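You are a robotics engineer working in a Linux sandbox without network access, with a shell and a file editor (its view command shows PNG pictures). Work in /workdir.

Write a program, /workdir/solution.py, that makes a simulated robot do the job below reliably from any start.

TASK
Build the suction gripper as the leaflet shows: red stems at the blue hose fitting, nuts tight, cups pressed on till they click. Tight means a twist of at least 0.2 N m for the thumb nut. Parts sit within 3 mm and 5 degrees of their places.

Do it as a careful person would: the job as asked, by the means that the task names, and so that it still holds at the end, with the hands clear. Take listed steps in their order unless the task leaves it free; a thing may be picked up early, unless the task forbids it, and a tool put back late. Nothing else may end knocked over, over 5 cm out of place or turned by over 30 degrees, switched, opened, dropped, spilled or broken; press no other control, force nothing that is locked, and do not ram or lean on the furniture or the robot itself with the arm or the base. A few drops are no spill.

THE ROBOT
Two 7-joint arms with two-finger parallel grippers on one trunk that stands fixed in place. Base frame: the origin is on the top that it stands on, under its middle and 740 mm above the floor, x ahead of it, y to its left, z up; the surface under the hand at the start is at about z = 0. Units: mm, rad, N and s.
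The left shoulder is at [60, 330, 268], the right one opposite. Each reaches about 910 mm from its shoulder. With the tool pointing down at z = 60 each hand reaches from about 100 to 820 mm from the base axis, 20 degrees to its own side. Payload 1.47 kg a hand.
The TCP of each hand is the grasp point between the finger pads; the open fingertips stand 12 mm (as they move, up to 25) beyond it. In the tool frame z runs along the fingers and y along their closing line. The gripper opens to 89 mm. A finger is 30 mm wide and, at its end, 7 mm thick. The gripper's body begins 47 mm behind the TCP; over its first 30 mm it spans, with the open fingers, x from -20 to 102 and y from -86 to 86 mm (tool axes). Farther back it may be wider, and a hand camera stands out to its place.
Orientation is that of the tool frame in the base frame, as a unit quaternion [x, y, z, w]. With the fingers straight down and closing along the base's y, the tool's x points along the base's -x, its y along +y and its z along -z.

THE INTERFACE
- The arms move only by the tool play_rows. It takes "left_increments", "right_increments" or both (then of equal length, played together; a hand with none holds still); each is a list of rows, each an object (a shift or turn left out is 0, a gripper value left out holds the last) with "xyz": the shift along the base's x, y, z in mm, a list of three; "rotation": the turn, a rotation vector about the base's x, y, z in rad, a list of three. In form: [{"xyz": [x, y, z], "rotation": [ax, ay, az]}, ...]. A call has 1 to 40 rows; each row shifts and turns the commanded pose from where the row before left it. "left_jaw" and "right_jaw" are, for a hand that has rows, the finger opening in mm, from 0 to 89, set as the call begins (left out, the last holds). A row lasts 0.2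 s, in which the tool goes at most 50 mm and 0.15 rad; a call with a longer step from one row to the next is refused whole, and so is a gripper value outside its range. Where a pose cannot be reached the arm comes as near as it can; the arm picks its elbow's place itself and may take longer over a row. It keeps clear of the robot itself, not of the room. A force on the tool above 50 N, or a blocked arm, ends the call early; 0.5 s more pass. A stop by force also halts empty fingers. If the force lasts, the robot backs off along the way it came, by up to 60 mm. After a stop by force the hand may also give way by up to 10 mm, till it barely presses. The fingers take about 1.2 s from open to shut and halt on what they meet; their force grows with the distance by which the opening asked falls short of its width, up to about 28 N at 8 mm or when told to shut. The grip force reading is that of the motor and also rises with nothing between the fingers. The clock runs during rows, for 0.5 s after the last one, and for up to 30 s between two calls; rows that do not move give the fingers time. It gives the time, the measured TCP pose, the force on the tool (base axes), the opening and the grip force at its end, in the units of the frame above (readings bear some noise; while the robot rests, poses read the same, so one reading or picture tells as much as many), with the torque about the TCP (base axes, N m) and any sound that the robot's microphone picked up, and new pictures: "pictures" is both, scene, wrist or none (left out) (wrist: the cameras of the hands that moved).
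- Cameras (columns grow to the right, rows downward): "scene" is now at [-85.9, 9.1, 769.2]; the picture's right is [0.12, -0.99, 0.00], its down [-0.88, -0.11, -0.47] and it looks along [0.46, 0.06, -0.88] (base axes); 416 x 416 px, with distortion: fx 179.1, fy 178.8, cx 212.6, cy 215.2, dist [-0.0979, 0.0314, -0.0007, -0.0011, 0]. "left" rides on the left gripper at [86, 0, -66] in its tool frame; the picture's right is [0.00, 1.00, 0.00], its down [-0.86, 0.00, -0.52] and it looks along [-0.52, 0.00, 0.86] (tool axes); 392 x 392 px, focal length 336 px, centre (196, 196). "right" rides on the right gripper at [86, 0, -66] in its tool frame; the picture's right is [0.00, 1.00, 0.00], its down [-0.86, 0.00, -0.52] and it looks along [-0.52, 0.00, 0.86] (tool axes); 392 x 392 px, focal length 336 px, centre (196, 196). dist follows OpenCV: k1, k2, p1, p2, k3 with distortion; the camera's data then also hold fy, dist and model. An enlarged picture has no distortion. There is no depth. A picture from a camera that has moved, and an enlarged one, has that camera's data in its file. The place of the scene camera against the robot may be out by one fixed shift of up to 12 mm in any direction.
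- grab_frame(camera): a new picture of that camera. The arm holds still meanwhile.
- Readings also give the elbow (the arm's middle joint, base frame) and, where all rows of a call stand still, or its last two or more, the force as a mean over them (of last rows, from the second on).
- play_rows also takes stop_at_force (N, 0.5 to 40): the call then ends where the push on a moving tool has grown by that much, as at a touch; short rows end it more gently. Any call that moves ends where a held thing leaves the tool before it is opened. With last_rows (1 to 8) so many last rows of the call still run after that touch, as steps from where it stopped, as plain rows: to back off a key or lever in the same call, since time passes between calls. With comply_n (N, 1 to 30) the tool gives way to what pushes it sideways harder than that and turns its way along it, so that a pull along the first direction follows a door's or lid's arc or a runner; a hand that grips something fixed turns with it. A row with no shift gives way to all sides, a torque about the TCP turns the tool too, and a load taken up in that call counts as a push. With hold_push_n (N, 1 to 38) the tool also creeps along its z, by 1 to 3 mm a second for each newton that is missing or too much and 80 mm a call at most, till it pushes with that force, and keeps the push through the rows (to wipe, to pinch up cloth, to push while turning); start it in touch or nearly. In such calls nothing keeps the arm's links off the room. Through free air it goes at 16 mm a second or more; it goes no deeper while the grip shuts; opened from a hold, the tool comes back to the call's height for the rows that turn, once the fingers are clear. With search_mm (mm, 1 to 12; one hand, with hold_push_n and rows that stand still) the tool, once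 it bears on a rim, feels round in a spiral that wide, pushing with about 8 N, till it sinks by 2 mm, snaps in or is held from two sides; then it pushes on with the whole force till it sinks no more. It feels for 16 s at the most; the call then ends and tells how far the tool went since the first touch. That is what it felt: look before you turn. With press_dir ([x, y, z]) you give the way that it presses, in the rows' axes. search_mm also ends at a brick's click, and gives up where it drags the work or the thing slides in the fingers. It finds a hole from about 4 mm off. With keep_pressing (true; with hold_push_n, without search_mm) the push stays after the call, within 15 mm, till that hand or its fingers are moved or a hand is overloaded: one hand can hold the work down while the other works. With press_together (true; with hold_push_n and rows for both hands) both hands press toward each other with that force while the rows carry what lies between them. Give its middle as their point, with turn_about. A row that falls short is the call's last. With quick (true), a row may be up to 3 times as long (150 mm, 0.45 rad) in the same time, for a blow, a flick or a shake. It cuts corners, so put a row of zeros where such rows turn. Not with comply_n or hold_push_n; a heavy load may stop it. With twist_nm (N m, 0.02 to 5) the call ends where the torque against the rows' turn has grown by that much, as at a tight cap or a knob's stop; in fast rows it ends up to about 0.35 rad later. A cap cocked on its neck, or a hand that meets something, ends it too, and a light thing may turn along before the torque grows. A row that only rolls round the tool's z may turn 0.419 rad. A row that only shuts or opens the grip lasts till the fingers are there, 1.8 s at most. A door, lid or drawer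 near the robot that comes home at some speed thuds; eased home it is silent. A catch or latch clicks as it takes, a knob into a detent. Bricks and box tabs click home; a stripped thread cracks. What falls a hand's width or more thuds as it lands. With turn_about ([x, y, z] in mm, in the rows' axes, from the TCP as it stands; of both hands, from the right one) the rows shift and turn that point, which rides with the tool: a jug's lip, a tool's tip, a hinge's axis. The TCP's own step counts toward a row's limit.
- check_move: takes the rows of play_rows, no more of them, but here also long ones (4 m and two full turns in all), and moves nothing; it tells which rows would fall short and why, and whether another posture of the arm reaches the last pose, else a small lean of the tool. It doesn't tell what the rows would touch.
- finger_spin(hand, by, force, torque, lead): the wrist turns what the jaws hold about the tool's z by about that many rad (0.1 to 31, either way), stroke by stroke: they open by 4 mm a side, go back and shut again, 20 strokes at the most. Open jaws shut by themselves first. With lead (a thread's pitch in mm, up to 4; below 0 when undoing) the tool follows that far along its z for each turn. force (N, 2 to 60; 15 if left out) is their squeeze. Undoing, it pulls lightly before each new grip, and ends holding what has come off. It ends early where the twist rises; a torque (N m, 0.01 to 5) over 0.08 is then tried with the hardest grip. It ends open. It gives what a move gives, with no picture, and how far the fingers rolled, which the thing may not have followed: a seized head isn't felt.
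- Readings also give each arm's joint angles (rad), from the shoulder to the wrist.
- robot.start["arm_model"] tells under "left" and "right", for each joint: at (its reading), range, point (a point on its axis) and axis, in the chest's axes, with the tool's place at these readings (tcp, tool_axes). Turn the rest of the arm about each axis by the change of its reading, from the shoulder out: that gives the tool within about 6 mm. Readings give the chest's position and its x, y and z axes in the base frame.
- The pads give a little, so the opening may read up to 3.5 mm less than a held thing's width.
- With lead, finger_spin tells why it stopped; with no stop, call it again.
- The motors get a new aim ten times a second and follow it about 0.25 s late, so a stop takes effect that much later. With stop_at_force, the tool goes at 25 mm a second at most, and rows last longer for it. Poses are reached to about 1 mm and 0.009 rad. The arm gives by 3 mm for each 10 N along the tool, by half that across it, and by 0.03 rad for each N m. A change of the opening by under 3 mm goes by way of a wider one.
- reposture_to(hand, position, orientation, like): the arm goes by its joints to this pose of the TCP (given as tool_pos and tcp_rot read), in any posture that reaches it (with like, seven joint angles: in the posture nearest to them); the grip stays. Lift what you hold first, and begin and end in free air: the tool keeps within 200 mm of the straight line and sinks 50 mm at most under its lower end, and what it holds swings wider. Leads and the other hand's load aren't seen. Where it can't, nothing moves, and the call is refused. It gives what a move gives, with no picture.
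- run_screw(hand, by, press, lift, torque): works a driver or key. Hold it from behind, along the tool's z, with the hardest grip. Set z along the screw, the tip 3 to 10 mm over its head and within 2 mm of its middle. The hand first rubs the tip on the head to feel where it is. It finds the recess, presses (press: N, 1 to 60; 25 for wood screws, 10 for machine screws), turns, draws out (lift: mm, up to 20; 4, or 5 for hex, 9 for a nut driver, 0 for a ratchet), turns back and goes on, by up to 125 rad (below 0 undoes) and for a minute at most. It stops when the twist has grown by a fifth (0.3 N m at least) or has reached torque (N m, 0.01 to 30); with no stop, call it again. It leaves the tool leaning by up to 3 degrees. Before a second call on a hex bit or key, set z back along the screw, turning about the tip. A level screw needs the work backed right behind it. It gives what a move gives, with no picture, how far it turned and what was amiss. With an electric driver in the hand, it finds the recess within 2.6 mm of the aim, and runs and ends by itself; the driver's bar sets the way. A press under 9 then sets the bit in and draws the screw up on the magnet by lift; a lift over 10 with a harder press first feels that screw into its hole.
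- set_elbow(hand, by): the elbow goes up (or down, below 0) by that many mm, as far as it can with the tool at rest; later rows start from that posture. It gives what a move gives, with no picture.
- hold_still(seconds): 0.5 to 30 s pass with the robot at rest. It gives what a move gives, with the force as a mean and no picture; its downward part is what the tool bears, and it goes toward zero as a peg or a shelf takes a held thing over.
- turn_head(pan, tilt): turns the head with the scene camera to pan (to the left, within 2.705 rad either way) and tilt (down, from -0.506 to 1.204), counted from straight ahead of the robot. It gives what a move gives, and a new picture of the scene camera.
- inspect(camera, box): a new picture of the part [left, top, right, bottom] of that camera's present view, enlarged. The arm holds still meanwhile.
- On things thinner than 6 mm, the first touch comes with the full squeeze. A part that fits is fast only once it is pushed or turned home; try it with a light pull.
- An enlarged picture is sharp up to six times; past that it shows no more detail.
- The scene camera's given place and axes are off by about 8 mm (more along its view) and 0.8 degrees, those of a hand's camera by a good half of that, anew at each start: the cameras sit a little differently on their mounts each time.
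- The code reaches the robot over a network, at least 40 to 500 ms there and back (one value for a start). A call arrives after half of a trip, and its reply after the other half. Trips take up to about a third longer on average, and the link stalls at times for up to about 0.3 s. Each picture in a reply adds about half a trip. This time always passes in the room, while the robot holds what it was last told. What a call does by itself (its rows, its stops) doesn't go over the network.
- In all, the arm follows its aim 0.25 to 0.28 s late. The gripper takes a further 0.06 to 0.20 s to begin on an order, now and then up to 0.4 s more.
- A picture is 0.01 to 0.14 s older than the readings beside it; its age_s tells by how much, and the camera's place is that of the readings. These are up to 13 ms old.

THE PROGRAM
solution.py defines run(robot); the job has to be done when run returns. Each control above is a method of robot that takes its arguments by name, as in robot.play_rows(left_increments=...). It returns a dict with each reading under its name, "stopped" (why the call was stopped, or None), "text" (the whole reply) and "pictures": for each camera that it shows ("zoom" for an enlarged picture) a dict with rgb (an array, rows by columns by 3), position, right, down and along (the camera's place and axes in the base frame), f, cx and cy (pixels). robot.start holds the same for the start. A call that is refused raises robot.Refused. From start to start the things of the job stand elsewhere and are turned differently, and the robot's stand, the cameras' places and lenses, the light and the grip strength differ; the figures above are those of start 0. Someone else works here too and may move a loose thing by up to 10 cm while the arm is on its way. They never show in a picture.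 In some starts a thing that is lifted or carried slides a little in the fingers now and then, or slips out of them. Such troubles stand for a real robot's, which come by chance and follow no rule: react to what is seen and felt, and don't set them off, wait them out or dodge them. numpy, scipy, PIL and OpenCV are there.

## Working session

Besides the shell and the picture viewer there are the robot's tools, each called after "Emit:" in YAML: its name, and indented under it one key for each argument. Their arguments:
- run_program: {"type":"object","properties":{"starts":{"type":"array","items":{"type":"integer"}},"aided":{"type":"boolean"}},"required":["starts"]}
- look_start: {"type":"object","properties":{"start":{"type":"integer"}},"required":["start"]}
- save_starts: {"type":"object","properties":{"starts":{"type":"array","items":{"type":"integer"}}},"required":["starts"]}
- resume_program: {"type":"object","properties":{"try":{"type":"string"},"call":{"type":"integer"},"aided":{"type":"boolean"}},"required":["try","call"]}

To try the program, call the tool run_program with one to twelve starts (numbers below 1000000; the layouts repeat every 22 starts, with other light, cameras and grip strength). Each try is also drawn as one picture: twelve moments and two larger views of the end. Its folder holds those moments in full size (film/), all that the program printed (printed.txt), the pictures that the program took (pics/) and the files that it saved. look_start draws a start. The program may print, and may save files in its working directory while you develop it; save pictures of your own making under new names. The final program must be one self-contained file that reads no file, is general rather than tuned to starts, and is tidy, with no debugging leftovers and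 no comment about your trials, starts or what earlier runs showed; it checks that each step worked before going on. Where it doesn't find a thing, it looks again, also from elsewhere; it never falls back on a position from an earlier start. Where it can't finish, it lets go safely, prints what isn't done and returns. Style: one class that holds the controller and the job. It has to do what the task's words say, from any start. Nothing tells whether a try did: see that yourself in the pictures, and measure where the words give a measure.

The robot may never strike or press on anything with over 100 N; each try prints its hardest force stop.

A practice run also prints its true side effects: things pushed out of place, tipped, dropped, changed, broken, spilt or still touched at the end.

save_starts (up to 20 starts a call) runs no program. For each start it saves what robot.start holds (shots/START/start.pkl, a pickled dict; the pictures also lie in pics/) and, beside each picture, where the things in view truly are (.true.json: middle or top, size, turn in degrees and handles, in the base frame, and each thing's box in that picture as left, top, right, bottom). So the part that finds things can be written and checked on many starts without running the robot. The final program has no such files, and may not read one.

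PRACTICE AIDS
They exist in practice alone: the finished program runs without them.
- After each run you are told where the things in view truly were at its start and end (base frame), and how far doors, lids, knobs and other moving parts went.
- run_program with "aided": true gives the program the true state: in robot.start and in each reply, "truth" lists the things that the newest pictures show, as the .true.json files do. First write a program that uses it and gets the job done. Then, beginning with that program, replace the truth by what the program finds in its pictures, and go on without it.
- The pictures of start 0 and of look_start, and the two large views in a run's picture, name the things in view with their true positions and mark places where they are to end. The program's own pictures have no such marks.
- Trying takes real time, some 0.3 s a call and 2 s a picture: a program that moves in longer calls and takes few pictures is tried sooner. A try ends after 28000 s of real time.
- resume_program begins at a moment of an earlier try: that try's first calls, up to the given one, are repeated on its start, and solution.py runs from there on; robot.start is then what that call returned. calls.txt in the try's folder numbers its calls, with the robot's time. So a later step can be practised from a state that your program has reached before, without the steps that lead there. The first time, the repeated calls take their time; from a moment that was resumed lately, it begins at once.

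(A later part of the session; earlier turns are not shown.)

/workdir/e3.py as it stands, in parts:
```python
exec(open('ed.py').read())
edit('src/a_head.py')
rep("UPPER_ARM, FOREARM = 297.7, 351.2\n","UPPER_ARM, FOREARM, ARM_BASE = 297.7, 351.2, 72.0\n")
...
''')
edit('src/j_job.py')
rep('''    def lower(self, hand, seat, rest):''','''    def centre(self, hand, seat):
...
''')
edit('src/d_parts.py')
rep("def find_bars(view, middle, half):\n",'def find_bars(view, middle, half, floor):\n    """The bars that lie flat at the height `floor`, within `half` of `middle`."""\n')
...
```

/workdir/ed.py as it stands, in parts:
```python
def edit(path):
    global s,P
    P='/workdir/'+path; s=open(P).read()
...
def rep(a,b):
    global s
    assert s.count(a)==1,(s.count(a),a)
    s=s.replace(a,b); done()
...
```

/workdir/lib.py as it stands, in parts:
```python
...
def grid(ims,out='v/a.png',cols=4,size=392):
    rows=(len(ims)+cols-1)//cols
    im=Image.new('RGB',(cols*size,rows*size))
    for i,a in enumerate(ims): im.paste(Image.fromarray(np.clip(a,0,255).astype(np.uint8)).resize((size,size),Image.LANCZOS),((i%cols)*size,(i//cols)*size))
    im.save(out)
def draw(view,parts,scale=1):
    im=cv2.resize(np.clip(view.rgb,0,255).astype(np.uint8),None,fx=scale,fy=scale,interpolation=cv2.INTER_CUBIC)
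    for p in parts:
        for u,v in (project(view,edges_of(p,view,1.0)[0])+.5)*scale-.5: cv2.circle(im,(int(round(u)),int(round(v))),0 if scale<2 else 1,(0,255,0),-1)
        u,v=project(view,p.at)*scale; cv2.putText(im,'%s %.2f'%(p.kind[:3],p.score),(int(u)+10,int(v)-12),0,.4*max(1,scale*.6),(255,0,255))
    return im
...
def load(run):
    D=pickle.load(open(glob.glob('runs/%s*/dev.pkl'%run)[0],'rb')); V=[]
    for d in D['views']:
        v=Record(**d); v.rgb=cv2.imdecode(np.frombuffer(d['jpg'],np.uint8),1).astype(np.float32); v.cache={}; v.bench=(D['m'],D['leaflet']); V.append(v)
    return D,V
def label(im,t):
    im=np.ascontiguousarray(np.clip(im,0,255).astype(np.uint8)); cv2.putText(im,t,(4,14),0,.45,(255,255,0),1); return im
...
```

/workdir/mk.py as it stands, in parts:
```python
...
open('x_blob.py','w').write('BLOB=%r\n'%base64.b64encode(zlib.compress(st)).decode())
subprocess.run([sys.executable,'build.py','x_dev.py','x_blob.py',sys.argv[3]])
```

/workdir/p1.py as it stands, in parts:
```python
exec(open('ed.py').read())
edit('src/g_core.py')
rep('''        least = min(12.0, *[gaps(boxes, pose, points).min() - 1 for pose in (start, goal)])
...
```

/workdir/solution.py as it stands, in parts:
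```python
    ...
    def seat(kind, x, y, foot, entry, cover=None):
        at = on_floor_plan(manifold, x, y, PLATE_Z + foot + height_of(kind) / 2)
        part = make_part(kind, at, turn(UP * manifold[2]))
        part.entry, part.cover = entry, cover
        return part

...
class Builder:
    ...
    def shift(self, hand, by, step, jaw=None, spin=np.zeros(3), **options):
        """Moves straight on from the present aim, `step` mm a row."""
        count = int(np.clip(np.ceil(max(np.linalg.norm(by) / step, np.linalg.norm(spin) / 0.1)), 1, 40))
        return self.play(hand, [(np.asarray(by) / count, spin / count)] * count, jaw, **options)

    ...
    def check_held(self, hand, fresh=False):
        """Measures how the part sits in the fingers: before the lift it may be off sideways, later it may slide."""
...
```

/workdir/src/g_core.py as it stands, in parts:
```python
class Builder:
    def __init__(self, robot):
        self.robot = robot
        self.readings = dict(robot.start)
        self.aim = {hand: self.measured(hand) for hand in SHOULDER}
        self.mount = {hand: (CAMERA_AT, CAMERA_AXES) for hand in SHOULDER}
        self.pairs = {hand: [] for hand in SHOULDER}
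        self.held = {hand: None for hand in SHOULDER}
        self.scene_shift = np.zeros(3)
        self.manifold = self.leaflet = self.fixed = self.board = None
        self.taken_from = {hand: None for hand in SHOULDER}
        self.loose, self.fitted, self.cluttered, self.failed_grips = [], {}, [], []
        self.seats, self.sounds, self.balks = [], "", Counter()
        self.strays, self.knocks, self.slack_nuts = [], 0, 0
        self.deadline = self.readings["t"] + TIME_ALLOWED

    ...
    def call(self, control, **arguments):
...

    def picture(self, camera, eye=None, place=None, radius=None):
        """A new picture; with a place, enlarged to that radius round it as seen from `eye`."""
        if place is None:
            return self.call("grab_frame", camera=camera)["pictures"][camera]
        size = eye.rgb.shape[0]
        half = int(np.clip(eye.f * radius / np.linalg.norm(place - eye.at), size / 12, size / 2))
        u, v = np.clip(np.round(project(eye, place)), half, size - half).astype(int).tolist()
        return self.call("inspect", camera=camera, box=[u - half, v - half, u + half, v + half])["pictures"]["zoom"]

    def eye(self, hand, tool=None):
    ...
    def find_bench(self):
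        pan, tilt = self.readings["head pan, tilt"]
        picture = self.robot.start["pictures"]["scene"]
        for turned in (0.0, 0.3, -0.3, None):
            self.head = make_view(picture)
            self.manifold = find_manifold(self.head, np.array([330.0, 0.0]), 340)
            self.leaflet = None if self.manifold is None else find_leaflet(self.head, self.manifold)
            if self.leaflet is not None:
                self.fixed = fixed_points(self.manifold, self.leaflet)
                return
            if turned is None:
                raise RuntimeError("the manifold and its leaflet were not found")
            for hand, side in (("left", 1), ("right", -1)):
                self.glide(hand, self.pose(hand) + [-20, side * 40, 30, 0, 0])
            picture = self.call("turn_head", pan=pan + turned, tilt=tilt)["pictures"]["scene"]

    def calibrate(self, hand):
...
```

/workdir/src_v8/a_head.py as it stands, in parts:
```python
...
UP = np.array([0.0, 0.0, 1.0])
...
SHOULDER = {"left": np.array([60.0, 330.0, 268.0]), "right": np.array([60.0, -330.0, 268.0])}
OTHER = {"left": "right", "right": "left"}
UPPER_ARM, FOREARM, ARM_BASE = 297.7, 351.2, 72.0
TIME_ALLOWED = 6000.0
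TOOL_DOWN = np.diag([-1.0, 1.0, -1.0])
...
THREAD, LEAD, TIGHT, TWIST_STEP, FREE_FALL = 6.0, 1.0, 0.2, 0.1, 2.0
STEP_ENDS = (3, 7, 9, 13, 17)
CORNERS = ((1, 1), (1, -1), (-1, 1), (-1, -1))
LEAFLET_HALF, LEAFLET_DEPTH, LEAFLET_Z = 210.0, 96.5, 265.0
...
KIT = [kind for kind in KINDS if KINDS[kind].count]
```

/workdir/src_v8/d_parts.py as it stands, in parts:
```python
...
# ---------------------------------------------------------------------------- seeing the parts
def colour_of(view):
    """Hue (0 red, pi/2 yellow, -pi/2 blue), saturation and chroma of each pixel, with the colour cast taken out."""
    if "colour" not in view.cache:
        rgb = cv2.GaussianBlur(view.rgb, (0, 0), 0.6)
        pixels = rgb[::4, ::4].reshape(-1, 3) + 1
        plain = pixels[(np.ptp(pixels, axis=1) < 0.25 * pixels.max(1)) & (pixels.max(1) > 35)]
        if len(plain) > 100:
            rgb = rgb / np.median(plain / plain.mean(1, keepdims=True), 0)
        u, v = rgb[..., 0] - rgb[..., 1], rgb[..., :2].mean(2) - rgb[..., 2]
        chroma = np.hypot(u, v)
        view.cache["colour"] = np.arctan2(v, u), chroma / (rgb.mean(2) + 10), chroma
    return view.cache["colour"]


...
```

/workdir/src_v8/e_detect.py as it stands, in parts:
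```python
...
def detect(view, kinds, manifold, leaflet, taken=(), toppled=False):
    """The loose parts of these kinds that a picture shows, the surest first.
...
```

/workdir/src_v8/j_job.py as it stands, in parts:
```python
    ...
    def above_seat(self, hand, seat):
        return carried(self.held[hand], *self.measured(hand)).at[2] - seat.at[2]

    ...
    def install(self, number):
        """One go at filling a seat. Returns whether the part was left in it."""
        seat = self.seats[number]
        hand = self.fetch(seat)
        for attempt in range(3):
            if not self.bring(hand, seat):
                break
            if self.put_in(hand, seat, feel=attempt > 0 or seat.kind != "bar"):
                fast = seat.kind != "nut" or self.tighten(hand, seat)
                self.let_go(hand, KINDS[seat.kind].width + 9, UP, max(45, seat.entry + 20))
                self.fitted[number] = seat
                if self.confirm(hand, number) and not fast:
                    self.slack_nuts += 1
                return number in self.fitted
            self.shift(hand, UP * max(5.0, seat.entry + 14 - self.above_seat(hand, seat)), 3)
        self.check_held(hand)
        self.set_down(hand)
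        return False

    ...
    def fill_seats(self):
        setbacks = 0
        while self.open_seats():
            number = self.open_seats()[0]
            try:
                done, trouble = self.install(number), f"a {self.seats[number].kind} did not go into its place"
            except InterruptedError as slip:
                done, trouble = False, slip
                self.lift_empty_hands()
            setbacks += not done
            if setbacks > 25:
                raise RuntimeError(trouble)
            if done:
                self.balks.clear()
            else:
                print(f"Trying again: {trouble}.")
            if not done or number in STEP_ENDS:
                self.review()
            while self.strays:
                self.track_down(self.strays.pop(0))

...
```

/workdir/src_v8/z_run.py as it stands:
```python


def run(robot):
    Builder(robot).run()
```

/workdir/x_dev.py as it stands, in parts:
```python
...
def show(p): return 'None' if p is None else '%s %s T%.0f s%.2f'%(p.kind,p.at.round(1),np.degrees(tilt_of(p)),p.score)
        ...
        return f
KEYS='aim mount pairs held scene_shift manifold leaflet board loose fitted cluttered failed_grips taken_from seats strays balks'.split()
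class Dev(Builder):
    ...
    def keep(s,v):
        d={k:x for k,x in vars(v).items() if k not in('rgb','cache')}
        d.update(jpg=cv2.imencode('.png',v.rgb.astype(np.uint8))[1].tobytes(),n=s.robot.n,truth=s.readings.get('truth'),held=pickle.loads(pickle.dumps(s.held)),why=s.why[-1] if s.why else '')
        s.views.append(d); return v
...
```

```bash
cd /workdir; cat > t_q3.py <<'E'
exec(open('lib.py').read())
ims=[]
for d in sorted(glob.glob('runs/037*'))+sorted(glob.glob('runs/033*')):
    row=[]
    for cam in ('scene','left','right'):
        f=sorted(glob.glob(d+'/pics/000_%s.png'%cam))
        if not f: row.append('none'); continue
        rgb=np.array(Image.open(f[0]).convert('RGB'),float); px=rgb[::4,::4].reshape(-1,3)+1
        br=px[px.max(1)>35]; c=np.median(br/br.mean(1,keepdims=True),0)
        pl=np.ptp(br,axis=1)<0.25*br.max(1); c2=np.median(br[pl]/br[pl].mean(1,keepdims=True),0)
        row.append('%s %s %.2f'%(c,c2,pl.mean()))
        if '4400' in d or '4423' in d: ims.append(rgb)
    print(d[5:],*row,sep=' | ')
if ims: grid(ims,cols=3)
E
python t_q3.py; ls runs/037_start4400*/pics | head
```

```text
037_start4400 | [0.98 1.01 1.  ] [0.98 1.01 1.  ] 0.96 | [1.28 0.94 0.78] [1.06 0.91 1.  ] 0.00 | [1.09 1.   0.91] [1.09 1.   0.91] 0.94
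037_start4423 | [1.   1.02 0.98] [1.   1.02 0.98] 0.95 | [0.96 1.03 1.01] [0.96 1.03 1.01] 0.95 | [0.96 1.02 1.02] [0.96 1.02 1.02] 0.80
037_start4448 | [1.02 1.01 0.98] [1.02 1.01 0.97] 0.94 | [1.   1.02 0.99] [1.   1.02 0.99] 0.94 | [0.97 1.02 1.02] [0.97 1.02 1.02] 0.97
037_start4472 | [1.03 1.   0.96] [1.03 1.   0.96] 0.94 | [1. 1. 1.] [1. 1. 1.] 0.93 | [0.97 1.   1.03] [0.97 1.   1.03] 0.98
037_start4498 | [1.02 1.   0.98] [1.02 1.   0.98] 0.95 | [0.98 1.01 1.01] [0.98 1.01 1.01] 0.96 | [0.98 1.01 1.  ] [0.98 1.02 1.  ] 0.96
037_start4521 | [1.01 1.02 0.96] [1.01 1.02 0.96] 0.92 | [1.04 1.01 0.95] [1.04 1.01 0.95] 0.96 | [0.99 1.01 0.99] [0.99 1.01 0.99] 0.96
037_start4546 | [0.98 1.01 1.  ] [0.98 1.01 1.  ] 0.94 | [0.98 1.01 1.01] [0.98 1.01 1.01] 0.97 | [1.   1.01 0.99] [0.99 1.01 0.99] 0.95
037_start4570 | [0.95 1.01 1.03] [0.95 1.01 1.03] 0.95 | [0.95 1.01 1.03] [0.95 1.01 1.03] 0.97 | [0.97 1.01 1.02] [0.97 1.01 1.01] 0.96
037_start4594 | [0.99 1.02 0.99] [0.99 1.02 0.99] 0.96 | [1.   1.03 0.97] [1.   1.03 0.97] 0.97 | [1.01 1.01 0.98] [1.01 1.01 0.98] 0.97
037_start4617 | [0.99 1.01 1.  ] [0.99 1.01 1.  ] 0.95 | [0.97 1.02 1.01] [0.97 1.02 1.01] 0.96 | [1.01 1.   0.99] [1.01 1.   0.99] 0.96
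037_start4628 | [0.98 1.   1.02] [0.98 1.   1.02] 0.93 | [1.01 1.01 0.98] [1.01 1.01 0.98] 0.96 | [0.96 1.01 1.03] [0.96 1.01 1.03] 0.97
037_start4663 | [0.97 1.01 1.02] [0.97 1.01 1.02] 0.96 | [0.96 1.01 1.03] [0.96 1.01 1.03] 0.97 | [0.96 1.01 1.03] [0.96 1.01 1.03] 0.97
033_start1024 | [1.   1.02 0.98] [1.   1.02 0.98] 0.95 | [0.96 1.02 1.02] [0.96 1.02 1.02] 0.96 | [0.95 1.02 1.04] [0.95 1.02 1.04] 0.96
033_start103 | [0.79 1.04 1.16] [0.85 1.07 1.08] 0.10 | [0.94 1.01 1.05] [0.94 1.01 1.05] 0.98 | [1. 1. 1.] [1. 1. 1.] 0.96
033_start20 | [0.96 1.01 1.02] [0.96 1.01 1.02] 0.92 | [0.96 1.01 1.03] [0.96 1.01 1.03] 0.95 | [0.94 1.02 1.04] [0.94 1.02 1.04] 0.95
033_start2026 | [0.97 1.02 1.01] [0.97 1.02 1.01] 0.95 | [0.97 1.02 1.01] [0.97 1.02 1.01] 0.96 | [0.97 1.02 1.01] [0.97 1.02 1.01] 0.95
033_start21 | [0.94 1.03 1.02] [0.94 1.03 1.02] 0.93 | [0.94 1.02 1.04] [0.95 1.02 1.04] 0.97 | [0.93 1.02 1.05] [0.93 1.02 1.05] 0.97
033_start211 | [1. 1. 1.] [1. 1. 1.] 0.96 | [1.02 0.99 0.99] [1.02 0.99 0.99] 0.98 | [1.   1.01 1.  ] [1.   1.01 0.99] 0.94
033_start3110 | [1.01 1.02 0.97] [1.01 1.02 0.97] 0.95 | [1.   1.01 0.99] [1.01 1.01 0.99] 0.96 | [0.96 1.02 1.02] [0.96 1.02 1.02] 0.98
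033_start347 | [0.98 1.01 1.  ] [0.98 1.01 1.  ] 0.93 | [0.96 1.01 1.03] [0.96 1.01 1.03] 0.96 | [0.97 1.01 1.02] [0.97 1.01 1.02] 0.96
033_start487 | [1.02 1.02 0.97] [1.02 1.02 0.96] 0.90 | [0.99 1.03 0.99] [0.99 1.03 0.99] 0.98 | [0.99 1.03 0.98] [0.99 1.03 0.98] 0.93
033_start555 | [1.01 1.   0.98] [1.01 1.   0.98] 0.95 | [0.91 1.03 1.07] [0.91 1.03 1.07] 0.98 | [0.97 1.02 1.  ] [0.97 1.02 1.  ] 0.96
033_start711 | [0.85 1.03 1.11] [0.86 1.04 1.1 ] 0.57 | [0.92 1.02 1.06] [0.92 1.02 1.06] 0.95 | [0.92 1.02 1.07] [0.92 1.02 1.07] 0.97
033_start889 | [0.95 1.01 1.03] [0.96 1.01 1.03] 0.96 | [1. 1. 1.] [1. 1. 1.] 0.97 | [0.95 1.01 1.04] [0.95 1.01 1.04] 0.79
000_left.json
000_left.png
000_right.json
000_right.png
000_scene.json
000_scene.png
004_zoom.json
004_zoom.png
009_zoom.json
009_zoom.png
```

```bash
cd /workdir; cat > p2.py <<'E'
exec(open('ed.py').read())
edit('src/g_core.py')
rep('''        self.pairs = {hand: [] for hand in SHOULDER}
''','''        self.pairs = {hand: [] for hand in SHOULDER}
        self.cast = {camera: cast_of(picture["rgb"]) for camera, picture in robot.start["pictures"].items()}
''')
rep('''    def picture(self, camera, eye=None, place=None, radius=None):
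        """A new picture; with a place, enlarged to that radius round it as seen from `eye`."""
        if place is None:
            return self.call("grab_frame", camera=camera)["pictures"][camera]
''','''    def balanced(self, camera, reply):
        """The reply's picture from this camera, without the camera's own colour cast."""
        picture = reply["pictures"].get("zoom") or reply["pictures"][camera]
        return dict(picture, rgb=picture["rgb"] / self.cast[camera])

    def picture(self, camera, eye=None, place=None, radius=None):
        """A new picture; with a place, enlarged to that radius round it as seen from `eye`."""
        if place is None:
            return self.balanced(camera, self.call("grab_frame", camera=camera))
''')
rep('''        return self.call("inspect", camera=camera, box=[u - half, v - half, u + half, v + half])["pictures"]["zoom"]
''','''        return self.balanced(camera, self.call("inspect", camera=camera, box=[u - half, v - half, u + half, v + half]))
''')
rep('''        picture = self.robot.start["pictures"]["scene"]
''','''        picture = self.balanced("scene", self.robot.start)
''')
rep('''            picture = self.call("turn_head", pan=pan + turned, tilt=tilt)["pictures"]["scene"]
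''','''            picture = self.balanced("scene", self.call("turn_head", pan=pan + turned, tilt=tilt))
''')
edit('src/d_parts.py')
rep('''def colour_of(view):
''','''def cast_of(rgb, tinted=1.0):
    """The usual colour of the picture's lit pixels, leaving out those with more saturation than `tinted`."""
    pixels = rgb[::4, ::4].reshape(-1, 3) + 1.0
    plain = pixels[(np.ptp(pixels, axis=1) < tinted * pixels.max(1)) & (pixels.max(1) > 35)]
    return np.median(plain / plain.mean(1, keepdims=True), 0).astype(np.float32) if len(plain) > 100 else 1.0


def colour_of(view):
''')
rep('''        pixels = rgb[::4, ::4].reshape(-1, 3) + 1
        plain = pixels[(np.ptp(pixels, axis=1) < 0.25 * pixels.max(1)) & (pixels.max(1) > 35)]
        if len(plain) > 100:
            rgb = rgb / np.median(plain / plain.mean(1, keepdims=True), 0)
''','''        rgb = rgb / cast_of(rgb, 0.25)
''')
edit('x_dev.py')
rep("v.rgb.astype(np.uint8)","np.clip(v.rgb+.5,0,255).astype(np.uint8)")
rep("KEYS='aim ","KEYS='cast aim ")
E
python p2.py
cat > t_m4.py <<'E'
exec(open('lib.py').read())
D,V=load('037_start4400')
c=cast_of(np.array(Image.open(glob.glob('runs/037_start4400*/pics/000_left.png')[0]).convert('RGB')))
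print(c,[(v.n,cast_of(v.rgb)) for v in V if cast_of(v.rgb)[0]>1.18][::4])
A=[v for v in V if v.why=='examine' and 112<v.n<240 and cast_of(v.rgb)[0]>1.18]
ims=[]
for v in A[:8]:
    v.rgb=v.rgb/c; v.cache={}
    P=detect(v,KIT,D['m'],D['leaflet'],[],False)
    ims.append(label(draw(v,P),'%d'%v.n)); print(v.n,[show(p) for p in P])
grid(ims,cols=4)
E
python t_m4.py; cat src/c_manifold0.py src/c_manifold.py | grep -n "rgb\|colour_of"; grep -n "rgb" src/e_detect.py
```

```text
[1.28 0.94 0.78] [(79, array([1.27, 0.94, 0.79], dtype=float32)), (127, array([1.28, 0.94, 0.78], dtype=float32)), (142, array([1.32, 0.93, 0.75], dtype=float32)), (164, array([1.27, 0.94, 0.79], dtype=float32)), (189, array([1.28, 0.94, 0.78], dtype=float32)), (211, array([1.28, 0.94, 0.78], dtype=float32)), (224, array([1.27, 0.94, 0.79], dtype=float32)), (244, array([1.27, 0.94, 0.79], dtype=float32)), (266, array([1.27, 0.94, 0.79], dtype=float32)), (288, array([1.28, 0.94, 0.78], dtype=float32)), (310, array([1.28, 0.94, 0.78], dtype=float32)), (323, array([1.27, 0.94, 0.78], dtype=float32)), (344, array([1.27, 0.94, 0.79], dtype=float32)), (366, array([1.27, 0.94, 0.79], dtype=float32)), (388, array([1.28, 0.94, 0.78], dtype=float32)), (410, array([1.28, 0.94, 0.78], dtype=float32)), (423, array([1.27, 0.94, 0.79], dtype=float32)), (444, array([1.27, 0.94, 0.79], dtype=float32)), (466, array([1.27, 0.94, 0.78], dtype=float32)), (488, array([1.28, 0.94, 0.78], dtype=float32)), (510, array([1.27, 0.94, 0.78], dtype=float32)), (523, array([1.27, 0.94, 0.79], dtype=float32)), (544, array([1.27, 0.94, 0.79], dtype=float32)), (565, array([1.27, 0.94, 0.79], dtype=float32)), (587, array([1.28, 0.94, 0.78], dtype=float32)), (609, array([1.28, 0.94, 0.78], dtype=float32)), (623, array([1.27, 0.94, 0.79],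 dtype=float32))]
119 ['filter [133.4 190.3   9. ] tilt 0.0 az -77 sc 0.98', 'bar [-27.1 312.7   5. ] tilt 0.0 az 151 sc 0.48', 'filter [-84.4 169.8   6. ] tilt 90.0 az 93 sc 0.52']
123 ['filter [132.5 190.6   9. ] tilt 0.0 az -73 sc 0.99', 'bar [137.1 362.4   5. ] tilt 0.0 az 61 sc 0.41', 'bar [-70.1 323.6   5. ] tilt 0.0 az 109 sc 0.40', 'bar [ -4.8 347.4   5. ] tilt 0.0 az 139 sc 0.35', 'bar [-42.1 308.6   5. ] tilt 0.0 az 115 sc 0.33']
127 ['filter [379.7 402.4   9. ] tilt 0.0 az -33 sc 0.98', 'bar [435.1 354.    5. ] tilt 0.0 az 81 sc 0.93', 'cup [398.2 302.5  13. ] tilt 0.0 az -108 sc 0.92', 'cup [293.2 498.5  13. ] tilt 0.0 az 165 sc 0.79', 'cup [306.8 451.6  14.4] tilt 59.2 az -74 sc 0.66', 'grey stem [440.8 378.   24.5] tilt 0.0 az -10 sc 0.43', 'bar [386.7 353.7   5. ] tilt 0.0 az 132 sc 0.36', 'bar [335.4 327.3   5. ] tilt 0.0 az 60 sc 0.31', 'bar [459.  343.6   5. ] tilt 0.0 az 103 sc 0.30']
130 ['filter [379.8 402.3   9. ] tilt 0.0 az 3 sc 0.99', 'bar [435.  353.9   5. ] tilt 0.0 az 80 sc 0.86', 'cup [391.9 298.9  14.4] tilt 59.2 az 31 sc 0.77', 'cup [293.  498.6  13. ] tilt 0.0 az -96 sc 0.75', 'cup [297.3 437.2  14.4] tilt 59.2 az -1 sc 0.61', 'grey stem [448.7 392.3  24.5] tilt 0.0 az -112 sc 0.57', 'bar [293.2 518.6   5. ] tilt 0.0 az 133 sc 0.34', 'bar [460.1 366.9   5. ] tilt 0.0 az 92 sc 0.34', 'bar [380.8 351.3   5. ] tilt 0.0 az 102 sc 0.31']
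156 ['filter [154.9 416.    9. ] tilt 0.0 az 8 sc 0.98', 'filter [-91.6 394.3   6. ] tilt 90.0 az 89 sc 0.69', 'filter [-72.3 374.    9. ] tilt 0.0 az -160 sc 0.44', 'bar [ -8.6 383.    5. ] tilt 0.0 az 2 sc 0.41', 'bar [-89.1 574.1   5. ] tilt 0.0 az 0 sc 0.34']
160 ['filter [155.  416.7   9. ] tilt 0.0 az 38 sc 0.99', 'bar [-69.  356.1   5. ] tilt 0.0 az 26 sc 0.32']
185 ['filter [132.9 190.7   9. ] tilt 0.0 az -69 sc 0.99', 'bar [-26.4 317.7   5. ] tilt 0.0 az 146 sc 0.46', 'filter [-79.5 174.5   6. ] tilt 90.0 az -9 sc 0.53', 'bar [ 46.2 407.5   5. ] tilt 0.0 az 126 sc 0.32', 'filter [-79.3 163.6   6. ] tilt 90.0 az 157 sc 0.38']
189 ['filter [132.8 190.5   9. ] tilt 0.0 az -76 sc 0.99', 'bar [-48.5 360.2   5. ] tilt 0.0 az 132 sc 0.46', 'bar [134.5 359.8   5. ] tilt 0.0 az 63 sc 0.39', 'bar [-36.8 308.1   5. ] tilt 0.0 az 109 sc 0.35']
35:    blue = np.clip(np.log((view.rgb[..., 2] + 8) / (view.rgb[..., 0] + 8)) - 0.3, 0, 0.5)
46:    pale = (2 * np.log(view.rgb[..., :2].mean(2) + 8) - np.log(view.rgb[..., 2] + 8)).astype(np.float32)
43:    middle = on_plane(view, np.full(2, len(view.rgb) / 2), SLAB_Z)
68:            frame = np.array([[0.2, 0.25], [0.8, 0.25], [0.2, 0.8], [0.8, 0.8]]) * len(view.rgb)
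```

View /workdir/v/a.png

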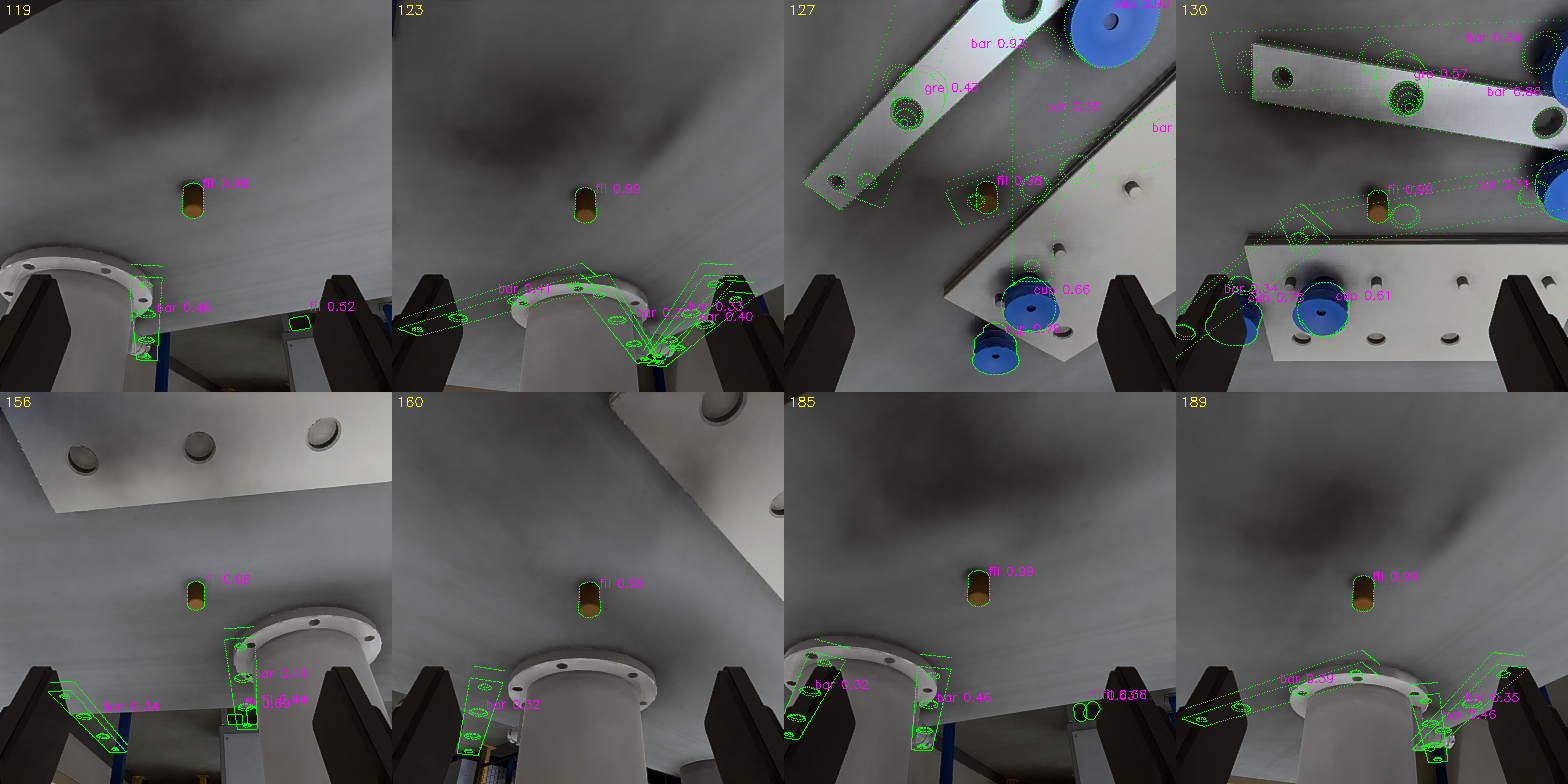

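```bash
cd /workdir; sed -n 1,137p src/e_detect.py
```

```text
def on_bench(points, manifold):
    """Whether the points lie on the stretch of bench where the kit is laid out."""
    local = (points - np.r_[manifold[:2], 0]) @ turn(UP * manifold[2])
    return (np.abs(local[..., 0]) < 760) & (np.abs(local[..., 1]) < 380)


def crosses(eye, point, part):
    """Whether the line of sight to a point runs through a part."""
    return np.linalg.norm(np.cross(part_points(part) - eye, unit(point - eye)), axis=1).min() < 3.0


def separation(part, other):
    """The distance from a part's middle to another's; a bar counts along its whole length."""
    local = (part.at - other.at) @ other.axes
    return np.linalg.norm(local - [np.clip(local[0], -95, 95) * (other.kind == "bar"), 0, 0])


def merit(part):
    """The score, less a little for the rarer ways to lie."""
    return part.score - (tilt_of(part) > 0.5) * (0.02 if part.kind == "cup" else 0.15)


def find_board(view, manifold, leaflet):
    """The pale parts board, if the picture shows it."""
    x, y = KINDS["board"].half
    rims = [((x / 2 - 4, 0), (i * x / 2, j * y), (0, 4 * j)) for i, j in CORNERS]
    rims += [((0, y / 2 - 4), (i * x, j * y / 2), (4 * i, 0)) for i, j in CORNERS]

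    def rate(flat):
        steps = [box_mean(flat, 4, *size, *np.subtract(place, out)) - box_mean(flat, 4, *size, *np.add(place, out))
                 for size, place, out in rims]
        busy = box_mean(np.minimum(np.hypot(*np.gradient(flat)) / 0.06, 1), 4, x - 12, y - 12)
        return np.sqrt(np.clip(steps, 0, 0.15)).mean(0) * (1.3 - busy)

    def is_pale(pose):
        grey, _, seen = top_view(view, log_grey(view), pose, x + 24, y + 24, SLAB_Z, 4.0)
        inside = np.pad(np.ones(np.subtract(grey.shape, 14), bool), 7)
        bench = np.percentile(grey[seen & ~inside], 45) if np.any(seen & ~inside) else np.inf
        return np.mean((seen & (grey > bench + 0.12))[inside]) > 0.72

    middle = on_plane(view, np.full(2, len(view.rgb) / 2), SLAB_Z)
    boards = []
    for _, pose in scan(view, [log_grey(view)], middle, 280, SLAB_Z, 4.0, np.arange(0, np.pi, 0.05), rate)[:60]:
        board = make_part("board", np.r_[pose[:2], SLAB_Z / 2], turn(UP * pose[2]))
        if is_pale(pose) and out_of_sight(view.at, part_points(board), manifold, leaflet).mean() < 0.15:
            boards.append(fit_part(board, [view], RESTING, reaches=(7, 5, 3, 2)))
    return max((board for board in boards if board.score > 0.55), key=merit, default=None)


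def floors_at(view, pixel, manifold, taken):
    """The heights of what a part seen at this pixel may rest on: the manifold's plate, a bar, or else the bench."""
    tops = [(np.r_[manifold[:2], PLATE_Z], turn(UP * manifold[2]), PLATE_HALF)]
    tops += [(bar.at + UP * SLAB_Z / 2, bar.axes, KINDS["bar"].half) for bar in taken if bar.kind == "bar"]
    return [at[2] for at, axes, half in tops
            if np.all(np.abs((on_plane(view, pixel, at[2] + 8) - at) @ axes)[:2] < np.add(half, 3))] or [0.0]


def detect(view, kinds, manifold, leaflet, taken=(), toppled=False):
    """The loose parts of these kinds that a picture shows, the surest first.

    taken: the parts that are accounted for. toppled: whether grey stems may be lying, and bars be on the manifold.
    """
    found = []
    for kind in kinds:
        if kind == "bar":
            frame = np.array([[0.2, 0.25], [0.8, 0.25], [0.2, 0.8], [0.8, 0.8]]) * len(view.rgb)
            corners = on_plane(view, frame, SLAB_Z)
            middle = corners.mean(0)
            bars = find_bars(view, middle, min(1.3 * np.linalg.norm(corners - middle, axis=1).max(), 260), 0.0)
            if toppled and in_picture(view, project(view, np.r_[manifold[:2], PLATE_Z])):
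                bars += [bar for bar in find_bars(view, manifold, 70, PLATE_Z)
                         if abs((bar.at[:2] - manifold[:2]) @ level(manifold[2] + np.pi / 2)[:2]) < ROW_Y / 2]
            found += [bar for bar in bars if out_of_sight(view.at, part_points(bar), manifold, leaflet).mean() < 0.3]
            continue
        for pixel, reach, floor in ((pixel, reach, floor) for pixel, reach in candidates(view, kind)
                                    for floor in floors_at(view, pixel, manifold, taken)):
            place = on_plane(view, pixel, floor + min(height_of(kind) / 2, 12))[None]
            if np.linalg.norm(place - view.at) > 1100 or not on_bench(place, manifold)[0]:
                continue
            if out_of_sight(view.at, place, manifold, leaflet)[0] or masked(view, place)[0]:
                continue
            guesses = match(view, kind, pixel, reach, floor, toppled or KINDS[kind].hue is not None)
            found += [fit_part(guess, [view], RESTING) for guess in guesses[:4]
                      if guess.score > max(0.2, 0.8 * guesses[0].score)]
    kept = []
    for part in sorted(found, key=lambda part: -merit(part)):
        alike = [other for other in [*taken, *kept] if other.kind == part.kind]
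        before = [other for other in [*taken, *kept] if other.kind != "bar" or is_among(other, taken)]
        if part.score < 0.3 or any(separation(part, other) < 1.6 * radius_of(part.kind) for other in alike):
            continue
        if part.kind == "bar" or merit(part) > 0.75 or not any(crosses(view.at, part.at, other) for other in before):
            kept.append(part)
    return kept


def locate(part, views):
    """A part's pose from views on different sides, whatever it rests on and however it lies."""
    if KINDS[part.kind].half:
        return fit_part(part, views, (8, 8, 2, 0.01, 0.02, 0.1), part.axes, reaches=(6, 4, 3, 2, 1.2, 1))
    floor, guesses = part.at[2] - hang(part.kind, part.axes), [part]
    for view in views[-2:]:
        reach = 12 * view.f / np.linalg.norm(part.at - view.at)
        for z in (0.0, SLAB_Z) if floor < 25 else (floor,):
            guesses += match(view, part.kind, project(view, part.at), reach, z)[:4]
    fits = sorted((fit_part(guess, views, (5, 5, 3, 0.15, 0.15, 0.3)) for guess in guesses), key=lambda p: -p.score)

    def support(fit):
        inner = [edges.borne for edges in (seek_edges(fit, view, 1.5, grey=True) for view in views)
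                 if edges is not None]
        sunk = max(0.0, hang(fit.kind, fit.axes) - fit.at[2] - 1)
        return merit(fit) + 0.6 * np.mean([borne.mean() for borne in inner] or [0]) - 0.1 * sunk

    best = max((fit for fit in fits if fit.score >= fits[0].score - 0.15), key=support)
    if np.sin(tilt_of(best)) < 0.2:
        upright = make_part(best.kind, best.at, np.diag([1, *np.sign(best.axes[2, [2, 2]])]))
        upright = fit_part(upright, views, (5, 5, 3, 0.002, 0.002, 1), reaches=(2, 1.2, 1))
        best = upright if upright.score > best.score - 0.1 else best
    for z in (0.0, SLAB_Z, PLATE_Z, PLATE_Z + SPACER + SLAB_Z):
        if abs(best.at[2] - hang(best.kind, best.axes) - z) < 1.8:
            best.at[2] = z + hang(best.kind, best.axes)
            best = fit_part(best, views, RESTING, reaches=(1.2, 1))
    return best


def is_bare(view, place, taken):
    """Whether the picture shows plain bench round a place."""
    grey, places, seen = top_view(view, log_grey(view), (*place[:2], 0), 44, 44, 0, 1.0)
    points = places.reshape(-1, 3)
    seen = seen.ravel() & (np.linalg.norm(points - place, axis=1) < 44) & ~masked(view, points)
    for part in taken:
        if np.linalg.norm(part.at - view.at) < 200:
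            seen &= cKDTree(rays(view, project(view, part_points(part)))).query(unit(points - view.at))[0] > 0.04
    seen = ndimage.binary_erosion(seen.reshape(grey.shape), iterations=4)
    slope = ndimage.gaussian_gradient_magnitude(grey, 1.0)
    return seen.sum() > 2000 and np.sum(slope[seen] > 0.04) < 12
```

```bash
cd /workdir; cat > p3.py <<'E'
exec(open('ed.py').read())
edit('src/e_detect.py')
rep('''    return (np.abs(local[..., 0]) < 760) & (np.abs(local[..., 1]) < 380)
''','''    return (np.abs(local[..., 0]) < 760) & (np.abs(local[..., 1]) < 380) & (points[..., 0] > BENCH_EDGE)
''')
edit('src/a_head.py')
rep('''UPPER_ARM, FOREARM, ARM_BASE = 297.7, 351.2, 72.0
''','''UPPER_ARM, FOREARM, ARM_BASE, BENCH_EDGE = 297.7, 351.2, 72.0, -50.0
''')
rep('''STEP_ENDS = (3, 7, 9, 13, 17)
''','''REVIEW_AFTER = (3, 7, 8, 9, 13, 17)  # the seats that end a step of the leaflet, and the first bar's
''')
edit('src/j_job.py')
rep("number in STEP_ENDS","number in REVIEW_AFTER")
rep('''feel=attempt > 0 or seat.kind != "bar"):''','''feel=seat.kind != "bar" or attempt > 0 < self.balks["seat"]):''')
rep('''            self.shift(hand, UP * max(5.0, seat.entry + 14 - self.above_seat(hand, seat)), 3)
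        self.check_held(hand)
''','''            self.shift(hand, UP * max(5.0, seat.entry + 14 - self.above_seat(hand, seat)), 3)
        self.balks["seat"] += 1
        self.check_held(hand)
''')
rep('''feel=seat.kind != "bar" or attempt > 0 < self.balks["seat"]):''','''feel=seat.kind != "bar" or min(attempt, self.balks["seat"]) > 0):''')
E
python p3.py; python build.py src/z_run.py; awk 'length>120' solution.py; python -m pyflakes solution.py 2>&1 | head; cp -r src src_v9; cat offl.py
```

```text
2072 lines
python3.13: No module named pyflakes
from lib import *
class Fake:
    Refused=KeyError
    def __init__(s,r): s.start=r
def builder(run,key=None):
    D=pickle.load(open(glob.glob('runs/%s/dev.pkl'%run)[0],'rb'))
    ks=[k for k in D['states'] if key is None or k[1]==key]
    d=pickle.loads(D['states'][ks[-1]]); r=d.pop('readings'); d.pop('n')
    b=Builder(Fake(r)); vars(b).update(d); b.fixed=fixed_points(b.manifold,b.leaflet); b.seats=seats_on(b.manifold)
    return b
```

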